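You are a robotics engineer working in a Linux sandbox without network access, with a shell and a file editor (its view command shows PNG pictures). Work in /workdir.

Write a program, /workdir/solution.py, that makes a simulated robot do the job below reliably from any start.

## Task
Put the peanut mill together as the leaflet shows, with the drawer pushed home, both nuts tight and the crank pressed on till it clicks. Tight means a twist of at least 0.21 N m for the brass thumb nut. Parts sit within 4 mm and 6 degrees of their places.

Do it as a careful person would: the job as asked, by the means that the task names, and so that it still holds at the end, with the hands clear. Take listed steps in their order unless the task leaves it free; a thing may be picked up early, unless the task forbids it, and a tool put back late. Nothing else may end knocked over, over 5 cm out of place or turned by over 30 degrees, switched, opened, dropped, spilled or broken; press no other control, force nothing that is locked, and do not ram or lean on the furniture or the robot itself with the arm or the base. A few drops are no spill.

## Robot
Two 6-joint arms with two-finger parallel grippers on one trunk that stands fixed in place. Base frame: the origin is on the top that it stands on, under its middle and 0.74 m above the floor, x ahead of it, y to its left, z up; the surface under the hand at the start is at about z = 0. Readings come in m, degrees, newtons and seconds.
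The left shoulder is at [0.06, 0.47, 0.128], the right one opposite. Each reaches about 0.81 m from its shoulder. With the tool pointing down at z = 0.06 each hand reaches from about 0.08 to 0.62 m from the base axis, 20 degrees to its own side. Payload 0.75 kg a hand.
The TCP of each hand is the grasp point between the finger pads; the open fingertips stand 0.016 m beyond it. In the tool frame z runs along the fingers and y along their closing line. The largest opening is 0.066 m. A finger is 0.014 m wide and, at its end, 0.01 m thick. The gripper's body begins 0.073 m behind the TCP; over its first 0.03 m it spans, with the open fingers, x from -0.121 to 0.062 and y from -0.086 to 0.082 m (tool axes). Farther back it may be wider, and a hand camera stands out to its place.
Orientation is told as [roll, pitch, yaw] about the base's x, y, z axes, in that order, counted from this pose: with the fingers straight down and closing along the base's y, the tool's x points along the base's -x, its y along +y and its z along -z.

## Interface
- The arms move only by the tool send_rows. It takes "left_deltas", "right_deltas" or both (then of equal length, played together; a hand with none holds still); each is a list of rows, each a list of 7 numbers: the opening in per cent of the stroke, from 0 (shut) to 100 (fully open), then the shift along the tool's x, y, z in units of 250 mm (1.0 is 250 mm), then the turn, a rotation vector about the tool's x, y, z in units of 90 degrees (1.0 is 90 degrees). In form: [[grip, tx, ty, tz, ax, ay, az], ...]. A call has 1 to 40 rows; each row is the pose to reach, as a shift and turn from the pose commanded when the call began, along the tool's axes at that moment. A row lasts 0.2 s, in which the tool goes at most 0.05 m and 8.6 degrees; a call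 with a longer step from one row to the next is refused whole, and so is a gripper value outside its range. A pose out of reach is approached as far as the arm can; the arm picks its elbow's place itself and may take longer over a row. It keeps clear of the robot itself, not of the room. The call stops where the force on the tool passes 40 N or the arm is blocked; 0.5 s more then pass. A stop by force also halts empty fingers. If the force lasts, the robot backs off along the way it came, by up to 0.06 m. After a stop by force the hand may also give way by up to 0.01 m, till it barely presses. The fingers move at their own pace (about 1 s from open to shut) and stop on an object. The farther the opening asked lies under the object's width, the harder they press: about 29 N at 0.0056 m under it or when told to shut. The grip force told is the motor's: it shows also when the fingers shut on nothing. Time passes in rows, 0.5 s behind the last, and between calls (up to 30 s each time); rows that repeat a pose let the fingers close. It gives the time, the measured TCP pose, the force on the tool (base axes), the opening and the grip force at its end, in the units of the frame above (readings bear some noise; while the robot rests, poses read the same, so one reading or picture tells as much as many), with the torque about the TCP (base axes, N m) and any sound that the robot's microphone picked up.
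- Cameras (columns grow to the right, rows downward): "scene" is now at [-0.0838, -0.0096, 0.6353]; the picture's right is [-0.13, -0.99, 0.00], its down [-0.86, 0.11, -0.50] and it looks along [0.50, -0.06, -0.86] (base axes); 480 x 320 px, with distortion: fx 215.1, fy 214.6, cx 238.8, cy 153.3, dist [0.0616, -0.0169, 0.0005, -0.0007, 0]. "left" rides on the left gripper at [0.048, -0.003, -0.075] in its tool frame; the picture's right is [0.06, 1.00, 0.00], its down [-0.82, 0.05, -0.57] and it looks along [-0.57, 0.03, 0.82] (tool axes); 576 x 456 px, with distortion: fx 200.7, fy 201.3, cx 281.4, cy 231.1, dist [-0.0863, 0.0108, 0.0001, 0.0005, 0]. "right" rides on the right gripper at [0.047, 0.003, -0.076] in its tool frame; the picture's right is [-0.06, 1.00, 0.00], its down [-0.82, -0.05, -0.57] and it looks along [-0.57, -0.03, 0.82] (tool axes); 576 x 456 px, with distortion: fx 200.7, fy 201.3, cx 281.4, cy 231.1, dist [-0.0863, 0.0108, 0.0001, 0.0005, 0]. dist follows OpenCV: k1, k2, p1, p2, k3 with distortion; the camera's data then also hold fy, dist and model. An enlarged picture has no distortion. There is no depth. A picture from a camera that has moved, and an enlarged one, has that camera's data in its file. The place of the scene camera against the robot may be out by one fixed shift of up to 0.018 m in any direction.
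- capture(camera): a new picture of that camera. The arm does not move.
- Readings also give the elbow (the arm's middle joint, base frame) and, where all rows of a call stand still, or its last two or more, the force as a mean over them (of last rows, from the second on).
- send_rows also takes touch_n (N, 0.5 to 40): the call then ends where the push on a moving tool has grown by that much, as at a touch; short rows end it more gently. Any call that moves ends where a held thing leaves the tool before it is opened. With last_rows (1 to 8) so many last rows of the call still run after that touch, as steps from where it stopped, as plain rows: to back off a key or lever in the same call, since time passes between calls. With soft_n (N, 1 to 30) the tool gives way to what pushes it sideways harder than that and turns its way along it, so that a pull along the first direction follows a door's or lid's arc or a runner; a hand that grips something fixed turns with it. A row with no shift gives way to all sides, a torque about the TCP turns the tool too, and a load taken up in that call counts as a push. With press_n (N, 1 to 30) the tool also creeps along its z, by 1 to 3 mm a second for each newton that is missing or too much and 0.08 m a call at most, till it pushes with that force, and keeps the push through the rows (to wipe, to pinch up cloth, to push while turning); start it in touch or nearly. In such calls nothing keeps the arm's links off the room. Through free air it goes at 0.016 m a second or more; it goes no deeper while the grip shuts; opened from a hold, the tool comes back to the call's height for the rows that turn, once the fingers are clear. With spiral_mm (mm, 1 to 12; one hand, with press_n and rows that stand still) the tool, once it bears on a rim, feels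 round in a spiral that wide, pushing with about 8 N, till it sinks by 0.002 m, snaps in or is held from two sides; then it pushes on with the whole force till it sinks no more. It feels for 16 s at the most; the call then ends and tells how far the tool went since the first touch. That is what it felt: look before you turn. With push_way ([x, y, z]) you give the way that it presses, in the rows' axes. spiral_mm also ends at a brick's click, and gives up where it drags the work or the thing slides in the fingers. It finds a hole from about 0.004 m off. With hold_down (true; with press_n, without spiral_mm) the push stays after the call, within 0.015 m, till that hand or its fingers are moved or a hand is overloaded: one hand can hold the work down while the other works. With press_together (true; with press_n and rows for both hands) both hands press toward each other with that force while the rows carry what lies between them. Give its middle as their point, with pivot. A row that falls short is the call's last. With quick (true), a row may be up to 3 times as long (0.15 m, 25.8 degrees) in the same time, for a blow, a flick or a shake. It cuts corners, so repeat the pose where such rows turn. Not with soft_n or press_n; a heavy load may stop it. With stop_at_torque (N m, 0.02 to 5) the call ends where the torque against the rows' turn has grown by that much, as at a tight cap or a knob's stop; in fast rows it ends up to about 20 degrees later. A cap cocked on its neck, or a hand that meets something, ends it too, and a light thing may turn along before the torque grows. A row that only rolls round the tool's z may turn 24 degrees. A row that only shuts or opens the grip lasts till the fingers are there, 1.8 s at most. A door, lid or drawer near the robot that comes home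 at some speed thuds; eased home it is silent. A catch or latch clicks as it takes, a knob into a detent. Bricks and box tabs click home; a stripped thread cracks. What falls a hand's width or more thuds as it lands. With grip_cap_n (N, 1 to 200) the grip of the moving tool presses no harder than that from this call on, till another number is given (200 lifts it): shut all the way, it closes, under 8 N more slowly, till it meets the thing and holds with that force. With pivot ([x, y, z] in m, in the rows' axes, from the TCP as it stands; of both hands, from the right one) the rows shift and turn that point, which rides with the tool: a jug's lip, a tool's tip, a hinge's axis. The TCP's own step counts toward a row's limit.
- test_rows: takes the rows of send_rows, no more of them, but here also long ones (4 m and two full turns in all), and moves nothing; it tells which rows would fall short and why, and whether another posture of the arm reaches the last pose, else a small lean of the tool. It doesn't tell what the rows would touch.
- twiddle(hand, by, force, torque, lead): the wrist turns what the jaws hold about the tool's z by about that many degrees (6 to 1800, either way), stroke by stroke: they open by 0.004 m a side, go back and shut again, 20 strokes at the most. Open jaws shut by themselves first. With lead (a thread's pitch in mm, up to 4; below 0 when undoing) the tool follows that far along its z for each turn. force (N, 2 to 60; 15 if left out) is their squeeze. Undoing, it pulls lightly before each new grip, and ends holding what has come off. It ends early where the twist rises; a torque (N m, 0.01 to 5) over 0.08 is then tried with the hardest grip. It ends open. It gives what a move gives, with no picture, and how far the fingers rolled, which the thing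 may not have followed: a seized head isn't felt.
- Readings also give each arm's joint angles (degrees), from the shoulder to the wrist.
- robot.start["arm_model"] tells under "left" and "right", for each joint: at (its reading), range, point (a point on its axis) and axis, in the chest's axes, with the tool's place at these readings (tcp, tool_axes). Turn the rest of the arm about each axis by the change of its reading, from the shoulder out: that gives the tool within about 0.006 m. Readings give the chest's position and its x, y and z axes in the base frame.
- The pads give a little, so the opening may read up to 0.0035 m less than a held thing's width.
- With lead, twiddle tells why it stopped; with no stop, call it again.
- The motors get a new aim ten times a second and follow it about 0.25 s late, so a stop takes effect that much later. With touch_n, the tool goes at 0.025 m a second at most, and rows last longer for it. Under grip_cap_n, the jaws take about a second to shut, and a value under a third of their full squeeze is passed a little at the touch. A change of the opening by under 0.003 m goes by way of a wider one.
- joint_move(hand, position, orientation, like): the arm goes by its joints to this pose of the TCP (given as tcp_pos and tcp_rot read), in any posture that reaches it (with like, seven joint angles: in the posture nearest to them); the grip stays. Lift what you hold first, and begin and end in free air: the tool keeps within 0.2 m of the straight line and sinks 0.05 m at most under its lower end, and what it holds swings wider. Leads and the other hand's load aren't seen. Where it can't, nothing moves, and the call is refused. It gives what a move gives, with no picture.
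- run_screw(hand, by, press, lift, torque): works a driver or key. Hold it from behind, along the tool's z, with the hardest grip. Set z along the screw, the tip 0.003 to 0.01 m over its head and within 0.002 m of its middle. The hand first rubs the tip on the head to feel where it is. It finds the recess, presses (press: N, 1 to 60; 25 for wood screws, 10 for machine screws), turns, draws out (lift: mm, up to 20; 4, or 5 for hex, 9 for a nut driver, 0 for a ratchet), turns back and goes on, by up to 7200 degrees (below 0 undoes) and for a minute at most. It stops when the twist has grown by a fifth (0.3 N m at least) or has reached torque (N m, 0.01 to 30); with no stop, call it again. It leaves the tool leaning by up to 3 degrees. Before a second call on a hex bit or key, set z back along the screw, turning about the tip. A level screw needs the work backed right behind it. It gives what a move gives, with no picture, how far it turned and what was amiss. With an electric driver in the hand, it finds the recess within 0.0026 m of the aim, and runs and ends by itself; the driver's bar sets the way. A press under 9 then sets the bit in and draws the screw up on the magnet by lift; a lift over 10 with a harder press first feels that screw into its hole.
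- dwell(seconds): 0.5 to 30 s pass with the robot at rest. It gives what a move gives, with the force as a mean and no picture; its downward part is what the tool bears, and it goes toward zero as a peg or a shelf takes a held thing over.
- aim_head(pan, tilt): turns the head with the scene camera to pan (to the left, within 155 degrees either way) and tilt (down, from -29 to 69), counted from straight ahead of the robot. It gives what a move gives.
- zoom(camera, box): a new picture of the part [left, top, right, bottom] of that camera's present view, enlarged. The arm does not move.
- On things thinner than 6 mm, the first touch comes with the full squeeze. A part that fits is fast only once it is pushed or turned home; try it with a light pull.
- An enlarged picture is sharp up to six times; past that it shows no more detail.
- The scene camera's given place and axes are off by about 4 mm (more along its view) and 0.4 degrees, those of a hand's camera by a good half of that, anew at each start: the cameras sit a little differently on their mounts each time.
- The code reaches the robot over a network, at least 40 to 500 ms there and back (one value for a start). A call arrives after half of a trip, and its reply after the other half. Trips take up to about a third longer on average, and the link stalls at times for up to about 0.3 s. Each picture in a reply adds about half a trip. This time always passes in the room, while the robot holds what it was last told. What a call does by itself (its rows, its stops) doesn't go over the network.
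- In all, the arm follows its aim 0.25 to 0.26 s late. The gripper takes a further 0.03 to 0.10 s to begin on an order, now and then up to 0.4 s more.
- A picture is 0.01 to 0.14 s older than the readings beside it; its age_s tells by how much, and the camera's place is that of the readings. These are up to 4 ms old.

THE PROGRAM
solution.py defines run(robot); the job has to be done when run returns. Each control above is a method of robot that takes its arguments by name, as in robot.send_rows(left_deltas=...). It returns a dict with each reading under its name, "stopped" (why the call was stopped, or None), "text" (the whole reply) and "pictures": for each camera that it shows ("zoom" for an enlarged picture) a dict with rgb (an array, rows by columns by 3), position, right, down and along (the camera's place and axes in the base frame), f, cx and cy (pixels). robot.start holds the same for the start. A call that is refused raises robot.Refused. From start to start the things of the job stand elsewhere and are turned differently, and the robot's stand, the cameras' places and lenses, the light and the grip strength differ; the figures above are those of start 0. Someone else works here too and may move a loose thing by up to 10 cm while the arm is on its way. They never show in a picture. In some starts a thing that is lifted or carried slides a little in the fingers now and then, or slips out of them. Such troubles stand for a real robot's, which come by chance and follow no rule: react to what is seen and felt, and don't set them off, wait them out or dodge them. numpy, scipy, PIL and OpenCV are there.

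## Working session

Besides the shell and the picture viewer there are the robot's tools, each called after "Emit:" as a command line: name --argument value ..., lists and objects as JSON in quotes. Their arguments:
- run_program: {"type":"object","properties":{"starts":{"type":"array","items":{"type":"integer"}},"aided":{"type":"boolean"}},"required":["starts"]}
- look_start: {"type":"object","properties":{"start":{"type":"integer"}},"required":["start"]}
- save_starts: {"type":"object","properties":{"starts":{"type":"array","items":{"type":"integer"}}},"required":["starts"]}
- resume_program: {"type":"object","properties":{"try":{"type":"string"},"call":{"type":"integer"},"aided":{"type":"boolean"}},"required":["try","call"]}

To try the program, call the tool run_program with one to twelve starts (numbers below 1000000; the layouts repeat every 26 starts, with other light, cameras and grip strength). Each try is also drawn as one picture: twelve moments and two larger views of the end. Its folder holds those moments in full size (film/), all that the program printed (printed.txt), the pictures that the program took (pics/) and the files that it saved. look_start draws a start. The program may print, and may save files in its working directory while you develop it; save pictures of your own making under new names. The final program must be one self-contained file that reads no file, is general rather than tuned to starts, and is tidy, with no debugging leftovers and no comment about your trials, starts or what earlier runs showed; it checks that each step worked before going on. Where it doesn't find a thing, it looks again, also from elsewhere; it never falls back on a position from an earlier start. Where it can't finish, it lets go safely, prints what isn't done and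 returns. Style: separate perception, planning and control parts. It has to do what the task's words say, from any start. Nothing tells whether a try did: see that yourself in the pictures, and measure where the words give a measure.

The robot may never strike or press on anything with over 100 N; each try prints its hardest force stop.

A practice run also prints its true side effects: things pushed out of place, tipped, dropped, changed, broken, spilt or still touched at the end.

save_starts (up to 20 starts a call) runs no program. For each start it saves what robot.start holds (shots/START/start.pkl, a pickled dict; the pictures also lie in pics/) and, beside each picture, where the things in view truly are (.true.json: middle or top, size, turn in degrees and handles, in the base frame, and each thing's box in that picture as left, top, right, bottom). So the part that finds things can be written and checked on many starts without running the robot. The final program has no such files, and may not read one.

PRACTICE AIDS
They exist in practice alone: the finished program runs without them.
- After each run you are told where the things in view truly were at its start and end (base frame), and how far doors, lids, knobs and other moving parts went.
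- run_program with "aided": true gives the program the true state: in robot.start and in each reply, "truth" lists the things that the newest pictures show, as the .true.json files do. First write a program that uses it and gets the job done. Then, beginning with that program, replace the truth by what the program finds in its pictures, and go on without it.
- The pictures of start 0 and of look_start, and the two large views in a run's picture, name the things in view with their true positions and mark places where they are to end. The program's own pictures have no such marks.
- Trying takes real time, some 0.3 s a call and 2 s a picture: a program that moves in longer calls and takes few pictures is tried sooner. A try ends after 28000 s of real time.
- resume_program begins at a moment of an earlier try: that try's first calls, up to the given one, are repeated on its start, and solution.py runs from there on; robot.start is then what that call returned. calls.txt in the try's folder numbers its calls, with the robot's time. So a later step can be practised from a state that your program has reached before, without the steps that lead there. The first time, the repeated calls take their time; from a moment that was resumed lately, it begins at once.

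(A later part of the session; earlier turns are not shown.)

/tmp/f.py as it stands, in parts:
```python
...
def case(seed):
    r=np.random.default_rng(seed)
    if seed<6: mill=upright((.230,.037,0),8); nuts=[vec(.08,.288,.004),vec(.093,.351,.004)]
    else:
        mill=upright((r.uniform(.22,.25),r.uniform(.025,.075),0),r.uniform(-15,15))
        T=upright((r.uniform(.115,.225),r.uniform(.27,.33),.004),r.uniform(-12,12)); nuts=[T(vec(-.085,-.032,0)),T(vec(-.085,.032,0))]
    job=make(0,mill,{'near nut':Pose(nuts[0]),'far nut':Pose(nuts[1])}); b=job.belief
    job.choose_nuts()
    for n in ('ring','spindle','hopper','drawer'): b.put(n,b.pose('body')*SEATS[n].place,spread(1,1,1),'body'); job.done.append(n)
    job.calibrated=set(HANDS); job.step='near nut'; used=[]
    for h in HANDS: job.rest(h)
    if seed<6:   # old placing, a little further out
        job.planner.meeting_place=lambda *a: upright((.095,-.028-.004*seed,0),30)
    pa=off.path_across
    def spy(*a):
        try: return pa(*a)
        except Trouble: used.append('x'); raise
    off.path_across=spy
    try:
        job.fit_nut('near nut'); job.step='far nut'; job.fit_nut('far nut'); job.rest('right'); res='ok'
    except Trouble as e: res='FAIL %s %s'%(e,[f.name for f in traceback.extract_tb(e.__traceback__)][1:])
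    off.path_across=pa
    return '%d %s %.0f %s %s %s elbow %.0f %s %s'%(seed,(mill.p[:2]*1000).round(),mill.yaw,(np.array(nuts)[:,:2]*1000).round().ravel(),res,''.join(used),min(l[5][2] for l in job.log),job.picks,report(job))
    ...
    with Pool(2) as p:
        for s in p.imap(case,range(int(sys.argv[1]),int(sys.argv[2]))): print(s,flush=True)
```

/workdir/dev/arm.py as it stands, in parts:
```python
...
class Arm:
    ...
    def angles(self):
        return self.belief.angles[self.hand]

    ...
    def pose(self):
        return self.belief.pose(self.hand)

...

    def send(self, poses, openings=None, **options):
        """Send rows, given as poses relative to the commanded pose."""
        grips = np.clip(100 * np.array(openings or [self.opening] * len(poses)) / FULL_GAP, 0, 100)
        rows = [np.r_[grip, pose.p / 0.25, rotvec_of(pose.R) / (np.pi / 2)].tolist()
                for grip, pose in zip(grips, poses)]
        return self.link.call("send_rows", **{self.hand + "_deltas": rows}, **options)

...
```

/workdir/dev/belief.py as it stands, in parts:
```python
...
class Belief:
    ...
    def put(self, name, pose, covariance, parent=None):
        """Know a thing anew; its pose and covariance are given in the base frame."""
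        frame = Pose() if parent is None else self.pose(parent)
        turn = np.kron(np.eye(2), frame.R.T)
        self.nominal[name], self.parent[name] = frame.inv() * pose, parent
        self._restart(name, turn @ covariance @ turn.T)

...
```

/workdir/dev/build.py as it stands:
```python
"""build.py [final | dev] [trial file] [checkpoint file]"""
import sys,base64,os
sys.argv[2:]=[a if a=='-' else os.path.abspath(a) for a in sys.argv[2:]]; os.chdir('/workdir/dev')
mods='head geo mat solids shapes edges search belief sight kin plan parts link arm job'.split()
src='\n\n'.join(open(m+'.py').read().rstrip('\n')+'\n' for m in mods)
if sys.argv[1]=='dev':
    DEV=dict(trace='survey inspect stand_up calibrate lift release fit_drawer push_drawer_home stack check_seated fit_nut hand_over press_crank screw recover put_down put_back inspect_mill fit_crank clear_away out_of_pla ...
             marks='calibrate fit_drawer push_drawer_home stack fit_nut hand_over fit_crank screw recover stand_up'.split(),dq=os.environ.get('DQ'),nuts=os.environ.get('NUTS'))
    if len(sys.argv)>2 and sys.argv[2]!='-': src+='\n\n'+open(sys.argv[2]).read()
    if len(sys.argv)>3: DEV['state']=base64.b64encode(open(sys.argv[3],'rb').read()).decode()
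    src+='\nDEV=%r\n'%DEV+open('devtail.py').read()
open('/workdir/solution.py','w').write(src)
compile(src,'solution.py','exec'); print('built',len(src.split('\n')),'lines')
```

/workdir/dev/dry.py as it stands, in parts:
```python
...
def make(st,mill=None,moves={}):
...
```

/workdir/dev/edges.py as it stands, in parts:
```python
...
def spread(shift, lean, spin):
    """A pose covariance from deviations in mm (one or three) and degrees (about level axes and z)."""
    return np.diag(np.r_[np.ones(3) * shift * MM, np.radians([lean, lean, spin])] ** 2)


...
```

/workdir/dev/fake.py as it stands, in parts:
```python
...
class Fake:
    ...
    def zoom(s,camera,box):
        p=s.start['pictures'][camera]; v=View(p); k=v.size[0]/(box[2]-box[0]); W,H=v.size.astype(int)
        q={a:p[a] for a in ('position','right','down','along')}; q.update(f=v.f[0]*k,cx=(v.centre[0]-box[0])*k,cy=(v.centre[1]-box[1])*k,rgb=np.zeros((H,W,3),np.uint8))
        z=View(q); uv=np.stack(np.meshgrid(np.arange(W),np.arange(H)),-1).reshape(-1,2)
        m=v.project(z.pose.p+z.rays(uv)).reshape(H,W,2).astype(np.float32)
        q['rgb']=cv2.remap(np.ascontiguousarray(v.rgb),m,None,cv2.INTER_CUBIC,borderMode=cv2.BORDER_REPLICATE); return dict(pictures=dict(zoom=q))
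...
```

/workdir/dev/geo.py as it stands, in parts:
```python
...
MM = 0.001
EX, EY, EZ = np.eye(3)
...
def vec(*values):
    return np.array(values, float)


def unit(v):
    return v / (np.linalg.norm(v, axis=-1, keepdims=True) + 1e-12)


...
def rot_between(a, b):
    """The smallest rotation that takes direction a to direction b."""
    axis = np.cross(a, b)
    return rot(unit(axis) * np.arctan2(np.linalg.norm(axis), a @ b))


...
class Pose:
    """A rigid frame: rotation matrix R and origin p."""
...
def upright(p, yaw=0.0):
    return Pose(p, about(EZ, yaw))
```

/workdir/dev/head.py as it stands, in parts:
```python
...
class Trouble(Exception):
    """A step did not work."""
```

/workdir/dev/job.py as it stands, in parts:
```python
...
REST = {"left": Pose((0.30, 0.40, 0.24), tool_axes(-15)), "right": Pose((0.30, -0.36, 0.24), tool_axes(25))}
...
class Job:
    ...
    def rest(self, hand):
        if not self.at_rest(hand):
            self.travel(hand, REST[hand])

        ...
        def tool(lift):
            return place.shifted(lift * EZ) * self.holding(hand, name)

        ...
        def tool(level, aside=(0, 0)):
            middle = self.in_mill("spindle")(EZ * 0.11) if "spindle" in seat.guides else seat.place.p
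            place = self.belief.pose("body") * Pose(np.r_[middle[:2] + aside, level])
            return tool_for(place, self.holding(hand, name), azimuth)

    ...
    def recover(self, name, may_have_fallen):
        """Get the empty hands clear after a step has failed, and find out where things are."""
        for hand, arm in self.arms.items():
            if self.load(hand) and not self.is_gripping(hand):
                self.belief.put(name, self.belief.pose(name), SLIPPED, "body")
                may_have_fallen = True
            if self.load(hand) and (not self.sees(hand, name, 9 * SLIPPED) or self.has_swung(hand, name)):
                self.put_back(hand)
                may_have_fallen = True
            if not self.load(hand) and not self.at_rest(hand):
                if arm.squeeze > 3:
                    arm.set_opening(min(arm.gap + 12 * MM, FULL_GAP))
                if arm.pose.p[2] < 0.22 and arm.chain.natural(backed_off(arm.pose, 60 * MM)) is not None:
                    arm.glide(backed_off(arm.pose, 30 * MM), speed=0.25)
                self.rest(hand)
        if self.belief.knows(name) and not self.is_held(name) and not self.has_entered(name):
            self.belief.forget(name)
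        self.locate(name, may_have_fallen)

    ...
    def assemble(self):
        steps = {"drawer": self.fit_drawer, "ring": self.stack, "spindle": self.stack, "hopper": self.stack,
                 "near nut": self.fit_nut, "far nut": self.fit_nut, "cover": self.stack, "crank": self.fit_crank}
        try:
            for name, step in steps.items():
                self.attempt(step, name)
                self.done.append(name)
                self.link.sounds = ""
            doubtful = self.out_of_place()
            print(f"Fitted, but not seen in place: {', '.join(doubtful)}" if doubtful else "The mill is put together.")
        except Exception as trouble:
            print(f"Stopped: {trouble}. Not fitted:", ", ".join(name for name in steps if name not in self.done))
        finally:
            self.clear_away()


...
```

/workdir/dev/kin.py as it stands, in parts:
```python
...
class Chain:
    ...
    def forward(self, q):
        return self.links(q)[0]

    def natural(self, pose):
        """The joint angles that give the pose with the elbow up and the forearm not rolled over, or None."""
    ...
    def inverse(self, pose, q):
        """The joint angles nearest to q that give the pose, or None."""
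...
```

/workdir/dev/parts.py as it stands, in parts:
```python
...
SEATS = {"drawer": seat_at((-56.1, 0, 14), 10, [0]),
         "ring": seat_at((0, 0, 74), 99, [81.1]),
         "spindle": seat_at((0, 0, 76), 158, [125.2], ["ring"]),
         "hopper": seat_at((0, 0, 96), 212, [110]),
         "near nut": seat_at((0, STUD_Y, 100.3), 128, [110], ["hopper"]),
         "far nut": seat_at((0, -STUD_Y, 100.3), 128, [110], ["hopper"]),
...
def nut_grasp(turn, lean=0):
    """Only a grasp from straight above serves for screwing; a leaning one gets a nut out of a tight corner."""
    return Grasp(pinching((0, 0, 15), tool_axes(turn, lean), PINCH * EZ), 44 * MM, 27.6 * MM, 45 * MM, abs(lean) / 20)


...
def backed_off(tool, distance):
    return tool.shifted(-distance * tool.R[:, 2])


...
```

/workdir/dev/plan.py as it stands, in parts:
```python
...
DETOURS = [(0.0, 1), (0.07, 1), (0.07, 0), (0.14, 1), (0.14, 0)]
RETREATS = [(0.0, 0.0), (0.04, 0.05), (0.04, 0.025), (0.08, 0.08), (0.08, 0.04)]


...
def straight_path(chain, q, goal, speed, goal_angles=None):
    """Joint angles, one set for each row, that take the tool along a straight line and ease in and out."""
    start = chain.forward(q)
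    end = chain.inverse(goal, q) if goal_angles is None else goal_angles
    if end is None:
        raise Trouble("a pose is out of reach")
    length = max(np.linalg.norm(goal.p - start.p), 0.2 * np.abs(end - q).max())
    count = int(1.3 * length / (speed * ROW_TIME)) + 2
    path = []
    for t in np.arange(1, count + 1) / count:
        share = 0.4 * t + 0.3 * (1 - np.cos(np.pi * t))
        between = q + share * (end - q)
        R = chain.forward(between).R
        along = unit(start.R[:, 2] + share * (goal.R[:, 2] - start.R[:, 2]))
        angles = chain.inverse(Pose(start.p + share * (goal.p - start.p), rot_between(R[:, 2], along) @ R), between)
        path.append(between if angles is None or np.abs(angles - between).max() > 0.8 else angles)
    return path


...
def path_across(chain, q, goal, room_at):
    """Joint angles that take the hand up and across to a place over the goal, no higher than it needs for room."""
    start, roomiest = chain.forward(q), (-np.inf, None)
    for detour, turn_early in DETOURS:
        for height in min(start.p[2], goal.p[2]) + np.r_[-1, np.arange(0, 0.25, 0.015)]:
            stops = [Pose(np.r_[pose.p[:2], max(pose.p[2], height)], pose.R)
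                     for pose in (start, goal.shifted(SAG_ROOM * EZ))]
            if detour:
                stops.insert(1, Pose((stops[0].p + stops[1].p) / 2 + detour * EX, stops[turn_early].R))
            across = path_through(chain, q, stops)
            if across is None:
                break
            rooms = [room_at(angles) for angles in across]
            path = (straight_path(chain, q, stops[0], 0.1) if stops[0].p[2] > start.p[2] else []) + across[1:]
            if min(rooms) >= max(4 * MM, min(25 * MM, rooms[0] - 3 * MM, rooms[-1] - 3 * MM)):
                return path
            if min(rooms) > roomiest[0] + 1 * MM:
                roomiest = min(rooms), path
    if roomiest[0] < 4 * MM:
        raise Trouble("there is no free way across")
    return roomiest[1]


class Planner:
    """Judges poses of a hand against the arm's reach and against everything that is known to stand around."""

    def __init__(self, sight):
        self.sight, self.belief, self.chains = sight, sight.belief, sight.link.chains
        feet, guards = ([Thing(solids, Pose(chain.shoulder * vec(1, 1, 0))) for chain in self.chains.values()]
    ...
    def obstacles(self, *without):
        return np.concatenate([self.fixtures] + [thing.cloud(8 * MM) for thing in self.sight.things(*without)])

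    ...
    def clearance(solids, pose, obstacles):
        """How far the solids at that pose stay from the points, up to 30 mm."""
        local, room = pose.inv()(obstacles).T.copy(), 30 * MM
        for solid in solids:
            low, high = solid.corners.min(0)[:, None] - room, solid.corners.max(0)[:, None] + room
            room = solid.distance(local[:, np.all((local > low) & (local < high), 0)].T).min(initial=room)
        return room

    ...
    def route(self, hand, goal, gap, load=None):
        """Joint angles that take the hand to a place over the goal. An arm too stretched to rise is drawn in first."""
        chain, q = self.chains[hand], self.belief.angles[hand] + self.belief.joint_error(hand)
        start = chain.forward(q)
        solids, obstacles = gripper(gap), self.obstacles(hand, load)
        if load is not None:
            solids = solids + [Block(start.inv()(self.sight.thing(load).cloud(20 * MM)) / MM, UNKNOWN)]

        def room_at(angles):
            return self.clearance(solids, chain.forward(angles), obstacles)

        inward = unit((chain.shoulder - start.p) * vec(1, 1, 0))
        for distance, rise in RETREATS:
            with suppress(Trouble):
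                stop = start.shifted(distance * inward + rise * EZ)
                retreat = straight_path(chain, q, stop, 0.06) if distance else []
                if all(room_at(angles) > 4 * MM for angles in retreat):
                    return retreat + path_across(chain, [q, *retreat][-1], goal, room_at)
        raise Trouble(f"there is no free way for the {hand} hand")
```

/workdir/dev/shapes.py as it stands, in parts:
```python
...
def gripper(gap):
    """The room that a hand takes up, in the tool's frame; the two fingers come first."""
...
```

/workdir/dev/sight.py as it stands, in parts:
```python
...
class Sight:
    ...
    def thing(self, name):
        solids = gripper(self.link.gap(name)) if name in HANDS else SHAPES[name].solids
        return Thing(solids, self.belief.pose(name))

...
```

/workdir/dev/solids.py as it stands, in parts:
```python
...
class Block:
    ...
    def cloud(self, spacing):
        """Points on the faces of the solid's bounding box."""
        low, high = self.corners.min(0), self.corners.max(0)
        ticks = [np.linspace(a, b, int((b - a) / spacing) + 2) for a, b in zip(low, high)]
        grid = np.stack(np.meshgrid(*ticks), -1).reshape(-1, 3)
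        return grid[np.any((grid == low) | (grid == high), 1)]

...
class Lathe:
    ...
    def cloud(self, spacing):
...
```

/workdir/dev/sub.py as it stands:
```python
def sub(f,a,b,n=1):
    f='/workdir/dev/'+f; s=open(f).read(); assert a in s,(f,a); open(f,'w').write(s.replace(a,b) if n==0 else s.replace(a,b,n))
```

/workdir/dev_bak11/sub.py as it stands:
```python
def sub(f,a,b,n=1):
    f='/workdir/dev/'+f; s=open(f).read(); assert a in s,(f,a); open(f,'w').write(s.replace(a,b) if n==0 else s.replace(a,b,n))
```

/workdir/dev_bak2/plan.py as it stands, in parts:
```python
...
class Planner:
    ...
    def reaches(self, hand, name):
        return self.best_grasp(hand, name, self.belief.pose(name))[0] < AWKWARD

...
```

```bash
cd /workdir; export OMP_NUM_THREADS=1 OPENBLAS_NUM_THREADS=1; cat > /tmp/a.py <<'E'
import sys; sys.path.insert(0,"/workdir/dev"); from dry import *
job=make(0,upright((.230,.037,0),8),{}); b=job.belief
for n in ('ring','spindle','hopper','drawer','near nut'): b.put(n,b.pose('body')*SEATS[n].place,spread(1,1,1),'body')
job.rest('right'); P=job.planner; ch=P.chains['left']
for y in eval(sys.argv[1]):
    place=upright((.095,y,0),30); b.put('far nut',place,spread(1,1,1))
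    g=min([nut_grasp(t,-22) for t in range(0,360,15)],key=lambda g:np.linalg.norm((place*g.tool).R[:,2]-vec(-.26,.26,-.93)))
    start=backed_off(place*g.tool,.045); q=ch.natural(start); b.angles['left']=q
    sol,obs=gripper(.044),P.obstacles('left',None); room=lambda a:P.clearance(sol,ch.forward(a),obs)
    print(y,'room here',round(room(q)*1000),[round(1000*P.clearance(sol,start,o)) for o in (P.fixtures,job.sight.thing('body').cloud(.008),job.sight.thing('hopper').cloud(.008))])
    inward=unit((ch.shoulder-start.p)*vec(1,1,0))
    for st in (0,1):
      for d,rise in ((0,.03),(.04,.05),(.04,.025),(.08,.08)):
        R=rot_between(start.R[:,2],-EZ)@start.R if st else start.R
        t=time.time()
        try:
            path=straight_path(ch,q,Pose(start.p+d*inward+rise*EZ,R),.06); m=min(map(room,path))
            try: a=path_across(ch,path[-1],REST['left'],room); res='across room %.0f elbow %.0f top %.0f'%(1000*min(map(room,a)),np.degrees(min(x[2] for x in a)),1000*max(ch.forward(x).p[2] for x in a))
            except Trouble: res='no way'
            print('  ',st,d,rise,'room',round(m*1000),res,'%.1fs'%(time.time()-t),flush=True)
        except Trouble as e: print('  ',st,d,rise,e)
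E
(timeout 60 python3 /tmp/a.py "[-.036,-.028]" > /tmp/o0 2>&1 &  timeout 60 python3 /tmp/a.py "[-.044,-.05]" > /tmp/o1 2>&1; wait); cat /tmp/o0 /tmp/o1
```

```text
-0.036 room here 16 [30, 19, 16]
   0 0 0.03 room 16 no way 1.9s
   0 0.04 0.05 room 3 across room 23 elbow 37 top 258 0.6s
   0 0.04 0.025 room -4 across room 5 elbow 36 top 258 0.9s
   0 0.08 0.08 room 0 across room 26 elbow 62 top 258 0.3s
   1 0 0.03 room 16 across room 22 elbow 43 top 258 1.0s
   1 0.04 0.05 room 4 across room 25 elbow 70 top 258 0.4s
   1 0.04 0.025 room 1 across room 18 elbow 69 top 258 0.6s
   1 0.08 0.08 room 1 across room 10 elbow 84 top 258 0.2s
-0.028 room here 11 [30, 18, 11]
   0 0 0.03 room 11 across room 7 elbow 23 top 258 2.6s
   0 0.04 0.05 room -2 across room 19 elbow 47 top 258 0.6s
   0 0.04 0.025 room -6 across room 4 elbow 46 top 258 0.8s
   0 0.08 0.08 room -2 across room 23 elbow 65 top 258 0.4s
   1 0 0.03 room 10 across room 22 elbow 52 top 258 0.8s
   1 0.04 0.05 room 1 across room 27 elbow 72 top 258 0.5s
   1 0.04 0.025 room -1 across room 9 elbow 81 top 258 0.2s
   1 0.08 0.08 room -1 across room 9 elbow 86 top 258 0.2s
-0.044 room here 18 [30, 20, 18]
   0 0 0.03 a pose is out of reach
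   0 0.04 0.05 room 6 across room 23 elbow 31 top 258 0.8s
   0 0.04 0.025 room -3 across room 4 elbow 34 top 258 0.9s
   0 0.08 0.08 room 4 across room 21 elbow 64 top 258 0.2s
   1 0 0.03 room 19 across room 22 elbow 38 top 258 1.0s
   1 0.04 0.05 room 8 across room 22 elbow 67 top 258 0.5s
   1 0.04 0.025 room 4 across room 18 elbow 68 top 258 0.7s
   1 0.08 0.08 room 6 across room 14 elbow 82 top 258 0.2s
Traceback (most recent call last):
  File "/tmp/a.py", line 10, in <module>
    print(y,'room here',round(room(q)*1000),[round(1000*P.clearance(sol,start,o)) for o in (P.fixtures,job.sight.thing('body').cloud(.008),job.sight.thing('hopper').cloud(.008))])
                              ~~~~^^^
  File "/tmp/a.py", line 9, in <lambda>
    sol,obs=gripper(.044),P.obstacles('left',None); room=lambda a:P.clearance(sol,ch.forward(a),obs)
                                                                                  ~~~~~~~~~~^^^
  File "kin", line 30, in forward
    h=max(i.shape[0] for i in ims); w=max(i.shape[1] for i in ims); M=np.zeros(((len(ims)+cols-1)//cols*h,cols*w,3),np.uint8)
               ^^^^^^^^^^^^^
  File "kin", line 23, in links
    if img is None: img=cv2.resize(view.rgb[:,:,::-1].copy(),None,fx=scale,fy=scale,interpolation=cv2.INTER_CUBIC)
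                                  ^^^^^^^^^^^^^
TypeError: unsupported operand type(s) for -: 'NoneType' and 'float'
```

```bash
cd /workdir/dev; export OMP_NUM_THREADS=1 OPENBLAS_NUM_THREADS=1; python3 - <<'E'
from sub import sub
s=open('plan.py').read()
i=s.index('        inward = unit((chain.shoulder - start.p) * vec(1, 1, 0))')
s=s[:i]+'''        room, path = path_across(chain, q, goal, room_at)
        for stop in retreats(chain, start):
            if room < 10 * MM and load is None and chain.inverse(stop, q) is not None:
                retreat = straight_path(chain, q, stop, 0.06)
                room_across, across = path_across(chain, retreat[-1], goal, room_at)
                least = min(room_across, *map(room_at, retreat))
                if least > room + 2 * MM:
                    room, path = least, retreat + across
        if room < 4 * MM:
            raise Trouble(f"there is no free way for the {hand} hand")
        return path
'''
open('plan.py','w').write(s)
sub('plan.py','''RETREATS = [(0.0, 0.0), (0.04, 0.05), (0.04, 0.025), (0.08, 0.08), (0.08, 0.04)]
''','')
sub('plan.py','''    """Joint angles that take the hand up and across to a place over the goal, no higher than it needs for room."""
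''','''    """The least room on a way up and across to a place over the goal, and the joint angles along that way."""
''')
sub('plan.py','''                return path
            if min(rooms) > roomiest''','''                return min(rooms), path
            if min(rooms) > roomiest''')
sub('plan.py','''    if roomiest[0] < 4 * MM:
        raise Trouble("there is no free way across")
    return roomiest[1]
''','''    return roomiest


def retreats(chain, tool):
    """Poses a little higher that leave the arm more reach: with the fingers straight down, and nearer the shoulder."""
    inward, straight = unit((chain.shoulder - tool.p) * vec(1, 1, 0)), rot_between(tool.R[:, 2], -EZ) @ tool.R
    return [Pose(tool.p + shift, straight) for shift in (0.03 * EZ, 0.06 * EZ + 0.03 * inward)]
''')
sub('plan.py','''An arm too stretched to rise is drawn in first."""''','''An empty hand in a tight spot retreats first."""''')
E
cd ..; python3 - <<'E'
s=open('/tmp/f.py').read()
s=s.replace("""        try: return pa(*a)
        except Trouble: used.append('x'); raise
""","""        o=pa(*a); used.append('%.0f,'%(o[0]*1000)) if o[0]<.01 or (used and used[-1][0]=='-') else 0; return o
""").replace("range(int(sys.argv[1]),int(sys.argv[2]))","eval(sys.argv[1])")
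s=s.replace("    if seed<6:   # old","    if 0<seed<6:   # old")
open('/tmp/f.py','w').write(s)
E
timeout 170 python3 /tmp/f.py "[0,1,2,3,4,7,8,10,14,15]"; awk 'length>120' dev/plan.py dev/job.py
```

```text
0 [230.  37.] 8 [ 80. 288.  93. 351.] ok  elbow 33 ['lnea c0.0 g30 l0', 'lfar c4.0 g5 l22', 'rfar[100.   0.] c1.8 g6 l0'] ['far nut body 4 fing 0 pole 100']
1 [230.  37.] 8 [ 80. 288.  93. 351.] ok 6, elbow 19 ['lnea c0.0 g30 l0', 'lfar c4.0 g5 l22', 'rfar[ 95. -32.] c0.9 g10 l0'] ['far nut body 5 fing 0 pole 100']
2 [230.  37.] 8 [ 80. 288.  93. 351.] ok -0,29, elbow 30 ['lnea c0.0 g30 l0', 'lfar c4.0 g5 l22', 'rfar[ 95. -36.] c1.2 g14 l0'] ['far nut body 4 fing 0 pole 100']
3 [230.  37.] 8 [ 80. 288.  93. 351.] ok -7,27, elbow 25 ['lnea c0.0 g30 l0', 'lfar c4.0 g5 l22', 'rfar[ 95. -40.] c1.1 g15 l0'] ['far nut body 4 fing 0 pole 100']
4 [230.  37.] 8 [ 80. 288.  93. 351.] ok -12,27, elbow 15 ['lnea c0.0 g30 l0', 'lfar c4.0 g5 l22', 'rfar[ 95. -44.] c0.7 g30 l0'] ['far nut body 4 fing 0 pole 100']
7 [239.  70.] 8 [ 61. 243.  51. 306.] ok  elbow 21 ['lnea c0.0 g30 l0', 'lfar c0.1 g28 l0', 'rfar[100. -30.] c0.1 g12 l0'] []
8 [230.  74.] -5 [115. 294. 118. 358.] ok  elbow 29 ['lnea c0.0 g30 l0', 'lfar c3.7 g7 l22', 'rfar[ 90. -45.] c1.9 g30 l0'] ['far nut body 10 fing 1 pole 100']
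10 [249.  35.] 10 [ 43. 282.  52. 345.] ok  elbow 30 ['lnea c0.0 g18 l0', 'lfar c4.1 g6 l22', 'rfar[95. 45.] c0.5 g8 l0'] ['far nut body 4 fing -0 pole 100']
14 [245.  43.] 6 [125. 275. 124. 339.] ok  elbow 21 ['lnea c0.0 g27 l0', 'lfar c0.4 g10 l0', 'rfar[100. -30.] c0.1 g12 l0'] []
15 [241.  66.] -5 [ 31. 285.  41. 348.] ok  elbow 29 ['lnea c0.0 g30 l0', 'lfar c5.0 g4 l22', 'rfar[ 90. -45.] c1.9 g30 l0'] ['far nut body 10 fing 1 pole 100']
```

```bash
cd /workdir; for f in runs/04[5-9]_*/log.txt runs/05[0-4]_*/log.txt; do awk -v f=$f '/--- put_down/{p=1} p&&/move l T/{last=$0} /--- release/{if(p&&last!=""){match(last,/to \[[^]]*\]/); print substr(last,RSTART,RLENGTH); last=""} p=0}' $f; done | sort | uniq -c | sort -k4 -n | awk '{printf "%s %s %s %s %s; ", $1,$3,$4,$5,$6} END{print ""}'; grep -a 'fell short' runs/04[5-9]_*/log.txt runs/05[0-6]_*/log.txt | grep -a 'trouble in' | cut -c1-140 | head -20
```

```text
1 [100. -46. 18.] ; 1 [101. -4. 19.] ; 1 [100. -0. 21.] ; 1 [100. -0. 22.] ; 1 [100. -0. 23.] ; 1 [104. 0. 22.] ; 1 [99. 0. 22.] ; 1 [99. 1. 19.] ; 1 [94. 29. 15.] ; 1 [99. 29. 19.] ; 1 [96. 30. 22.] ; 1 [95. 31. 22.] ; 1 [94. 43. 21.] ; 1 [90. 46. 21.] ; 1 [ 90. -45. 21.]; 1 [ 91. -46. 23.]; 1 [ 91. -49. 20.]; 1 [ 92. -46. 22.]; 1 [ 94. -30. 22.]; 1 [ 94. 302. 21.]; 1 [ 95. -31. 22.]; 1 [ 96. -46. 22.]; 1 [ 97. -31. 18.]; 1 [ 99. 306. 27.]; 1 [300. 202. 19.] ; 1 [215. 313. 27.] ; 1 [213. 319. 20.] ; 
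runs/046_start4/log.txt:[272 826s] !!! trouble in lift : the right arm fell short
runs/046_start4/log.txt:[272 826s] !!! trouble in stand_up : the right arm fell short
runs/046_start4/log.txt:[273 826s] !!! trouble in recover : the right arm fell short
runs/046_start4/log.txt:[282 832s] !!! trouble in recover : the right arm fell short
runs/046_start4/log.txt:[285 834s] !!! trouble in recover : the right arm fell short
runs/046_start4/log.txt:[288 836s] !!! trouble in recover : the right arm fell short
runs/047_start61/log.txt:[270 1042s] !!! trouble in lift : the right arm fell short
runs/047_start61/log.txt:[270 1042s] !!! trouble in press_crank : the right arm fell short
runs/047_start61/log.txt:[270 1042s] !!! trouble in fit_crank : the right arm fell short
```

```bash
cd /workdir/dev; export OMP_NUM_THREADS=1 OPENBLAS_NUM_THREADS=1; python3 - <<'E'
from sub import sub
sub('job.py','''                if arm.pose.p[2] < 0.22 and arm.chain.natural(backed_off(arm.pose, 60 * MM)) is not None:
''','''                if arm.pose.p[2] < 0.22 and arm.reaches(backed_off(arm.pose, 50 * MM)):
''')
sub('arm.py','''    def send(self, poses, openings=None, **options):
''','''    def reaches(self, pose):
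        return self.chain.inverse(pose, self.true_angles) is not None

    def send(self, poses, openings=None, **options):
''')
E
cd ..; timeout 120 python3 dev/dry.py 3,9 | cut -c1-330; python3 dev/build.py final; diff solution.py dev_bak11/solution.py; awk 'length>120' solution.py | wc -l; python3 -m pyflakes solution.py 2>&1 | head; rm -rf dev_bak12; cp -r dev dev_bak12; cp solution.py dev_bak12/
```

```text
3 st3 [236.  29.] -5 ok ['drawer body 13 fing -3 pole 9', 'ring body 25 fing 2 pole 100', 'ldra c0.3 g30 y-38 l0', 'rspi c0.0 g11', 'lnea c0.0 g30 l0', 'lfar c0.2 g17 l0', 'rfar[ 95. -30.] c0.6 g10 l0']
9 st9 [244.  49.] -13 ok ['drawer body 20 fing -3 pole 23', 'ring body 24 fing 2 pole 100', 'ldra c0.2 g10 y+38 l12', 'rspi c0.0 g11', 'lnea c0.0 g30 l0', 'lfar c0.2 g11 l0', 'rfar[95. 30.] c0.6 g10 l0']
built 2272 lines
1173,1199d1172
< def path_across(chain, q, goal, room_at):
<     """The least room on a way up and across to a place over the goal, and the joint angles along that way."""
<     start, roomiest = chain.forward(q), (-np.inf, None)
<     for detour, turn_early in DETOURS:
<         for height in min(start.p[2], goal.p[2]) + np.r_[-1, np.arange(0, 0.25, 0.015)]:
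<             stops = [Pose(np.r_[pose.p[:2], max(pose.p[2], height)], pose.R)
<                      for pose in (start, goal.shifted(SAG_ROOM * EZ))]
<             if detour:
<                 stops.insert(1, Pose((stops[0].p + stops[1].p) / 2 + detour * EX, stops[turn_early].R))
<             across = path_through(chain, q, stops)
<             if across is None:
<                 break
<             rooms = [room_at(angles) for angles in across]
<             path = (straight_path(chain, q, stops[0], 0.1) if stops[0].p[2] > start.p[2] else []) + across[1:]
<             if min(rooms) >= max(4 * MM, min(25 * MM, rooms[0] - 3 * MM, rooms[-1] - 3 * MM)):
<                 return min(rooms), path
<             if min(rooms) > roomiest[0] + 1 * MM:
<                 roomiest = min(rooms), path
<     return roomiest
< 
< 
< def retreats(chain, tool):
<     """Poses a little higher that leave the arm more reach: with the fingers straight down, and nearer the shoulder."""
<     inward, straight = unit((chain.shoulder - tool.p) * vec(1, 1, 0)), rot_between(tool.R[:, 2], -EZ) @ tool.R
<     return [Pose(tool.p + shift, straight) for shift in (0.03 * EZ, 0.06 * EZ + 0.03 * inward)]
< 
< 
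1283,1284c1256
<                 leaving = self.strain(giver, backed_off(place * grasp.tool, grasp.standoff).shifted(50 * MM * EZ))
<                 options.append((drawback + taking + leaving + self.grasp_cost(giver, grasp, place, obstacles), place))
---
>                 options.append((drawback + taking + self.grasp_cost(giver, grasp, place, obstacles), place))
1336c1308
<         """Joint angles that take the hand to a place over the goal. An empty hand in a tight spot retreats first."""
---
>         """Joint angles that take the hand up and across to a place over the goal, clear of everything."""
1342,1354c1314,1330
< 
<         def room_at(angles):
<             return self.clearance(solids, chain.forward(angles), obstacles)
< 
<         room, path = path_across(chain, q, goal, room_at)
<         for stop in retreats(chain, start):
<             if room < 10 * MM and load is None and chain.inverse(stop, q) is not None:
<                 retreat = straight_path(chain, q, stop, 0.06)
<                 room_across, across = path_across(chain, retreat[-1], goal, room_at)
<                 least = min(room_across, *map(room_at, retreat))
<                 if least > room + 2 * MM:
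<                     room, path = least, retreat + across
<         if room < 4 * MM:
---
>         roomiest = (-np.inf, None)
>         for detour, turn_early in DETOURS:
>             for height in min(start.p[2], goal.p[2]) + np.r_[-1, np.arange(0, 0.25, 0.015)]:
>                 stops = [Pose(np.r_[pose.p[:2], max(pose.p[2], height)], pose.R)
>                          for pose in (start, goal.shifted(SAG_ROOM * EZ))]
>                 if detour:
>                     stops.insert(1, Pose((stops[0].p + stops[1].p) / 2 + detour * EX, stops[turn_early].R))
>                 across = path_through(chain, q, stops)
>                 if across is None:
>                     break
>                 rooms = [self.clearance(solids, chain.forward(angles), obstacles) for angles in across]
>                 path = (straight_path(chain, q, stops[0], 0.1) if stops[0].p[2] > start.p[2] else []) + across[1:]
>                 if min(rooms) >= max(4 * MM, min(25 * MM, rooms[0] - 3 * MM, rooms[-1] - 3 * MM)):
>                     return path
>                 if min(rooms) > roomiest[0] + 1 * MM:
>                     roomiest = min(rooms), path
>         if roomiest[0] < 4 * MM:
1356c1332
<         return path
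---
>         return roomiest[1]
1632,1634d1607
<     def reaches(self, pose):
<         return self.chain.inverse(pose, self.true_angles) is not None
< 
2197c2170
<                 if arm.pose.p[2] < 0.22 and arm.reaches(backed_off(arm.pose, 50 * MM)):
---
>                 if arm.pose.p[2] < 0.22:
0
python3.13: No module named pyflakes
```

Emit:
run_program --starts '[22,23,24,25,47]'

```text
start 22: the program ran to its end; ended at 865 s after 281 calls; force stops 0; side effects: none; picture: runs/058_start22/film.png
truly, at the start (base frame, m): peanut mill body middle [0.213, 0.059, 0.063], turned -96.0 degrees; mill drawer middle [0.181, 0.319, 0.027], turned -79.0 degrees; grinding ring middle [0.065, -0.169, 0.015], turned -97.0 degrees; grinding spindle middle [0.144, -0.33, 0.063], turned -97.0 degrees; mill hopper middle [0.254, -0.253, 0.032], turned -97.0 degrees; hopper cover middle [0.158, -0.211, 0.017], turned -97.0 degrees; brass thumb nut middle [0.06, 0.327, 0.013], turned -79.0 degrees; brass thumb nut middle [0.073, 0.264, 0.013], turned -79.0 degrees; mill crank middle [0.058, -0.286, 0.031], turned -97.0 degrees; peanut mill leaflet middle [0.514, 0.007, 0.133], turned -95.0 degrees; mill parts tray middle [0.153, -0.251, 0.017], turned -97.0 degrees; large pastry sheet middle [0.444, -0.42, 0.016]; drawer tray middle [0.15, 0.312, 0.007], turned -79.0 degrees; blue pastry board middle [0.48, -0.42, 0.008], turned -90.0 degrees
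truly, at the end (base frame, m): peanut mill body middle [0.213, 0.059, 0.063], turned -96.0 degrees; mill drawer middle [0.201, 0.062, 0.037], turned -96.0 degrees; grinding ring middle [0.223, 0.058, 0.085], turned -24.0 degrees; grinding spindle middle [0.223, 0.058, 0.135], turned 51.0 degrees; mill hopper middle [0.223, 0.059, 0.124], turned -96.0 degrees; hopper cover middle [0.223, 0.059, 0.158], turned -24.0 degrees; brass thumb nut middle [0.214, -0.023, 0.11], turned 109.0 degrees; brass thumb nut middle [0.232, 0.14, 0.11], turned -161.0 degrees; mill crank middle [0.219, 0.022, 0.207], turned -96.0 degrees; large pastry sheet middle [0.444, -0.42, 0.016]; finished pastry roll middle [0.465, 0.44, 0.014], turned -87.0 degrees; drawer tray middle [0.15, 0.312, 0.007], turned -79.0 degrees; blue pastry board middle [0.48, -0.42, 0.008], turned -90.0 degrees; mill parts tray middle [0.154, -0.251, 0.017], turned -97.0 degrees; small brown tray middle [0.495, 0.44, 0.011], turned -90.0 degrees; finished pastry roll middle [0.523, 0.44, 0.014], turned -94.0 degrees
The mill is put together.

start 23: the program ran to its end; ended at 862 s after 284 calls; force stops 0; side effects: none; picture: runs/058_start23/film.png
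truly, at the start (base frame, m): peanut mill body middle [0.236, 0.047, 0.063], turned -88.0 degrees; mill drawer middle [0.205, 0.315, 0.027], turned -80.0 degrees; grinding ring middle [0.056, -0.156, 0.015], turned -90.0 degrees; grinding spindle middle [0.153, -0.307, 0.063], turned -90.0 degrees; mill hopper middle [0.254, -0.217, 0.032], turned -90.0 degrees; hopper cover middle [0.154, -0.187, 0.017], turned -90.0 degrees; brass thumb nut middle [0.085, 0.326, 0.013], turned -80.0 degrees; brass thumb nut middle [0.096, 0.263, 0.013], turned -80.0 degrees; mill crank middle [0.063, -0.273, 0.031], turned -90.0 degrees; finished pastry roll middle [0.465, 0.44, 0.014], turned -87.0 degrees; small brown tray middle [0.495, 0.44, 0.011], turned -90.0 degrees; finished pastry roll middle [0.523, 0.44, 0.014], turned -94.0 degrees; mill parts tray middle [0.154, -0.227, 0.017], turned -90.0 degrees; large pastry sheet middle [0.444, -0.42, 0.016]; blue pastry board middle [0.48, -0.42, 0.008], turned -90.0 degrees; drawer tray middle [0.174, 0.309, 0.007], turned -80.0 degrees
truly, at the end (base frame, m): peanut mill body middle [0.236, 0.047, 0.063], turned -88.0 degrees; mill drawer middle [0.223, 0.048, 0.037], turned -88.0 degrees; grinding ring middle [0.245, 0.048, 0.085], turned -20.0 degrees; grinding spindle middle [0.245, 0.046, 0.135], turned -155.0 degrees; mill hopper middle [0.245, 0.046, 0.124], turned -88.0 degrees; hopper cover middle [0.244, 0.047, 0.158], turned -20.0 degrees; brass thumb nut middle [0.249, -0.035, 0.11], turned 95.0 degrees; brass thumb nut middle [0.242, 0.129, 0.11], turned -156.0 degrees; mill crank middle [0.246, 0.01, 0.206], turned -87.0 degrees; large pastry sheet middle [0.444, -0.42, 0.016]; drawer tray middle [0.174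, 0.309, 0.007], turned -80.0 degrees; finished pastry roll middle [0.465, 0.44, 0.014], turned -87.0 degrees; blue pastry board middle [0.48, -0.42, 0.008], turned -90.0 degrees; small brown tray middle [0.495, 0.44, 0.011], turned -90.0 degrees; mill parts tray middle [0.154, -0.227, 0.017], turned -90.0 degrees; finished pastry roll middle [0.523, 0.44, 0.014], turned -94.0 degrees
The mill is put together.

start 24: the program ran to its end; ended at 926 s after 285 calls; force stops 0; side effects: none; picture: runs/058_start24/film.png
truly, at the start (base frame, m): peanut mill body middle [0.214, 0.077, 0.063], turned -88.0 degrees; mill drawer middle [0.267, 0.328, 0.027], turned -86.0 degrees; grinding ring middle [0.045, -0.162, 0.015], turned -91.0 degrees; grinding spindle middle [0.141, -0.313, 0.063], turned -91.0 degrees; mill hopper middle [0.242, -0.224, 0.032], turned -91.0 degrees; hopper cover middle [0.142, -0.193, 0.017], turned -91.0 degrees; brass thumb nut middle [0.148, 0.352, 0.013], turned -86.0 degrees; brass thumb nut middle [0.152, 0.288, 0.013], turned -86.0 degrees; mill crank middle [0.052, -0.279, 0.031], turned -91.0 degrees; peanut mill leaflet middle [0.51, -0.041, 0.133], turned -86.0 degrees; mill parts tray middle [0.142, -0.233, 0.017], turned -91.0 degrees; drawer tray middle [0.235, 0.326, 0.007], turned -86.0 degrees; large pastry sheet middle [0.444, -0.42, 0.016]; blue pastry board middle [0.48, -0.42, 0.008], turned -90.0 degrees
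truly, at the end (base frame, m): peanut mill body middle [0.214, 0.077, 0.063], turned -88.0 degrees; mill drawer middle [0.201, 0.078, 0.037], turned -88.0 degrees; grinding ring middle [0.225, 0.078, 0.085], turned -17.0 degrees; grinding spindle middle [0.223, 0.077, 0.135], turned 173.0 degrees; mill hopper middle [0.224, 0.077, 0.123], turned -88.0 degrees; hopper cover middle [0.223, 0.077, 0.158], turned -17.0 degrees; brass thumb nut middle [0.226, -0.005, 0.11], turned 18.0 degrees; brass thumb nut middle [0.221, 0.159, 0.11], turned -164.0 degrees; mill crank middle [0.224, 0.04, 0.206], turned -87.0 degrees; drawer tray middle [0.235, 0.326, 0.007], turned -86.0 degrees; large pastry sheet middle [0.444, -0.42, 0.016]; finished pastry roll middle [0.465, 0.44, 0.014], turned -87.0 degrees; blue pastry board middle [0.48, -0.42, 0.008], turned -90.0 degrees; small brown tray middle [0.495, 0.44, 0.011], turned -90.0 degrees; mill parts tray middle [0.142, -0.233, 0.017], turned -91.0 degrees; finished pastry roll middle [0.523, 0.44, 0.014], turned -94.0 degrees
The mill is put together.

start 25: the program ran to its end; ended at 978 s after 279 calls; force stops 0; side effects: none; picture: runs/058_start25/film.png
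truly, at the start (base frame, m): peanut mill body middle [0.212, 0.033, 0.063], turned -90.0 degrees; mill drawer middle [0.248, 0.305, 0.027], turned -73.0 degrees; grinding ring middle [0.083, -0.165, 0.015], turned -95.0 degrees; grinding spindle middle [0.166, -0.324, 0.063], turned -95.0 degrees; mill hopper middle [0.274, -0.244, 0.032], turned -95.0 degrees; hopper cover middle [0.177, -0.204, 0.017], turned -95.0 degrees; brass thumb nut middle [0.127, 0.301, 0.013], turned -73.0 degrees; brass thumb nut middle [0.146, 0.239, 0.013], turned -73.0 degrees; mill crank middle [0.08, -0.283, 0.031], turned -95.0 degrees; peanut mill leaflet middle [0.516, 0.086, 0.133], turned -88.0 degrees; mill parts tray middle [0.174, -0.244, 0.017], turned -95.0 degrees; drawer tray middle [0.217, 0.295, 0.007], turned -73.0 degrees; large pastry sheet middle [0.444, -0.42, 0.016]; blue pastry board middle [0.48, -0.42, 0.008], turned -90.0 degrees
truly, at the end (base frame, m): peanut mill body middle [0.212, 0.033, 0.063], turned -90.0 degrees; mill drawer middle [0.199, 0.034, 0.037], turned -90.0 degrees; grinding ring middle [0.222, 0.033, 0.085], turned -23.0 degrees; grinding spindle middle [0.221, 0.032, 0.135], turned -158.0 degrees; mill hopper middle [0.221, 0.033, 0.124], turned -90.0 degrees; hopper cover middle [0.221, 0.032, 0.158], turned -23.0 degrees; brass thumb nut middle [0.222, -0.049, 0.11], turned 54.0 degrees; brass thumb nut middle [0.222, 0.115, 0.11], turned -151.0 degrees; mill crank middle [0.221, -0.005, 0.206], turned -89.0 degrees; drawer tray middle [0.218, 0.295, 0.007], turned -73.0 degrees; large pastry sheet middle [0.444, -0.42, 0.016]; finished pastry roll middle [0.465, 0.44, 0.014], turned -87.0 degrees; mill parts tray middle [0.174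, -0.244, 0.017], turned -95.0 degrees; small brown tray middle [0.495, 0.44, 0.011], turned -90.0 degrees; blue pastry board middle [0.48, -0.42, 0.008], turned -90.0 degrees; finished pastry roll middle [0.523, 0.44, 0.014], turned -94.0 degrees
The mill is put together.

start 47: the program ran to its end; ended at 988 s after 291 calls; force stops 0; side effects: none; picture: runs/058_start47/film.png
truly, at the start (base frame, m): peanut mill body middle [0.22, 0.036, 0.063], turned -82.0 degrees; mill drawer middle [0.201, 0.296, 0.027], turned -101.0 degrees; grinding ring middle [0.052, -0.17, 0.015], turned -90.0 degrees; grinding spindle middle [0.15, -0.32, 0.063], turned -90.0 degrees; mill hopper middle [0.25, -0.23, 0.032], turned -90.0 degrees; hopper cover middle [0.15, -0.2, 0.017], turned -90.0 degrees; brass thumb nut middle [0.093, 0.351, 0.013], turned -101.0 degrees; brass thumb nut middle [0.08, 0.288, 0.013], turned -101.0 degrees; mill crank middle [0.06, -0.287, 0.031], turned -90.0 degrees; large pastry sheet middle [0.444, -0.42, 0.016]; blue pastry board middle [0.48, -0.42, 0.008], turned -90.0 degrees; peanut mill leaflet middle [0.509, 0.046, 0.133], turned -94.0 degrees; drawer tray middle [0.17, 0.302, 0.007], turned -101.0 degrees; mill parts tray middle [0.15, -0.24, 0.017], turned -90.0 degrees
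truly, at the end (base frame, m): peanut mill body middle [0.22, 0.036, 0.063], turned -82.0 degrees; mill drawer middle [0.208, 0.036, 0.037], turned -82.0 degrees; grinding ring middle [0.23, 0.038, 0.085], turned -17.0 degrees; grinding spindle middle [0.231, 0.037, 0.135], turned 43.0 degrees; mill hopper middle [0.23, 0.038, 0.124], turned -82.0 degrees; hopper cover middle [0.23, 0.037, 0.158], turned -19.0 degrees; brass thumb nut middle [0.242, -0.044, 0.11], turned 147.0 degrees; brass thumb nut middle [0.219, 0.118, 0.11], turned -110.0 degrees; mill crank middle [0.235, 0.001, 0.206], turned -83.0 degrees; large pastry sheet middle [0.444, -0.42, 0.016]; finished pastry roll middle [0.465, 0.44, 0.014], turned -87.0 degrees; drawer tray middle [0.17, 0.302, 0.007], turned -101.0 degrees; blue pastry board middle [0.48, -0.42, 0.008], turned -90.0 degrees; mill parts tray middle [0.15, -0.24, 0.017], turned -90.0 degrees; small brown tray middle [0.495, 0.44, 0.011], turned -90.0 degrees; finished pastry roll middle [0.523, 0.44, 0.014], turned -94.0 degrees
The mill is put together.
```

```bash
cd /workdir; cat > /tmp/a.py <<'E'
import cv2,numpy as np,glob
rs=['057_start17','057_start18','057_start19','057_start20','058_start22','058_start23','058_start24','058_start25','058_start47']
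M=np.zeros((3*400,3*600,3),np.uint8)
for k,r in enumerate(rs):
    f=sorted(glob.glob(f'/workdir/runs/{r}/pics/*zoom.png'))[-1]
    i=cv2.resize(cv2.imread(f),(600,400),interpolation=cv2.INTER_CUBIC); cv2.putText(i,r[4:],(5,25),0,.8,(0,255,255),2); a,c=divmod(k,3); M[a*400:a*400+400,c*600:c*600+600]=i
cv2.imwrite('/tmp/m.png',M)
E
python3 /tmp/a.py; ls runs | grep -c 'start50[0-9][0-9]'
```

```text
0
```

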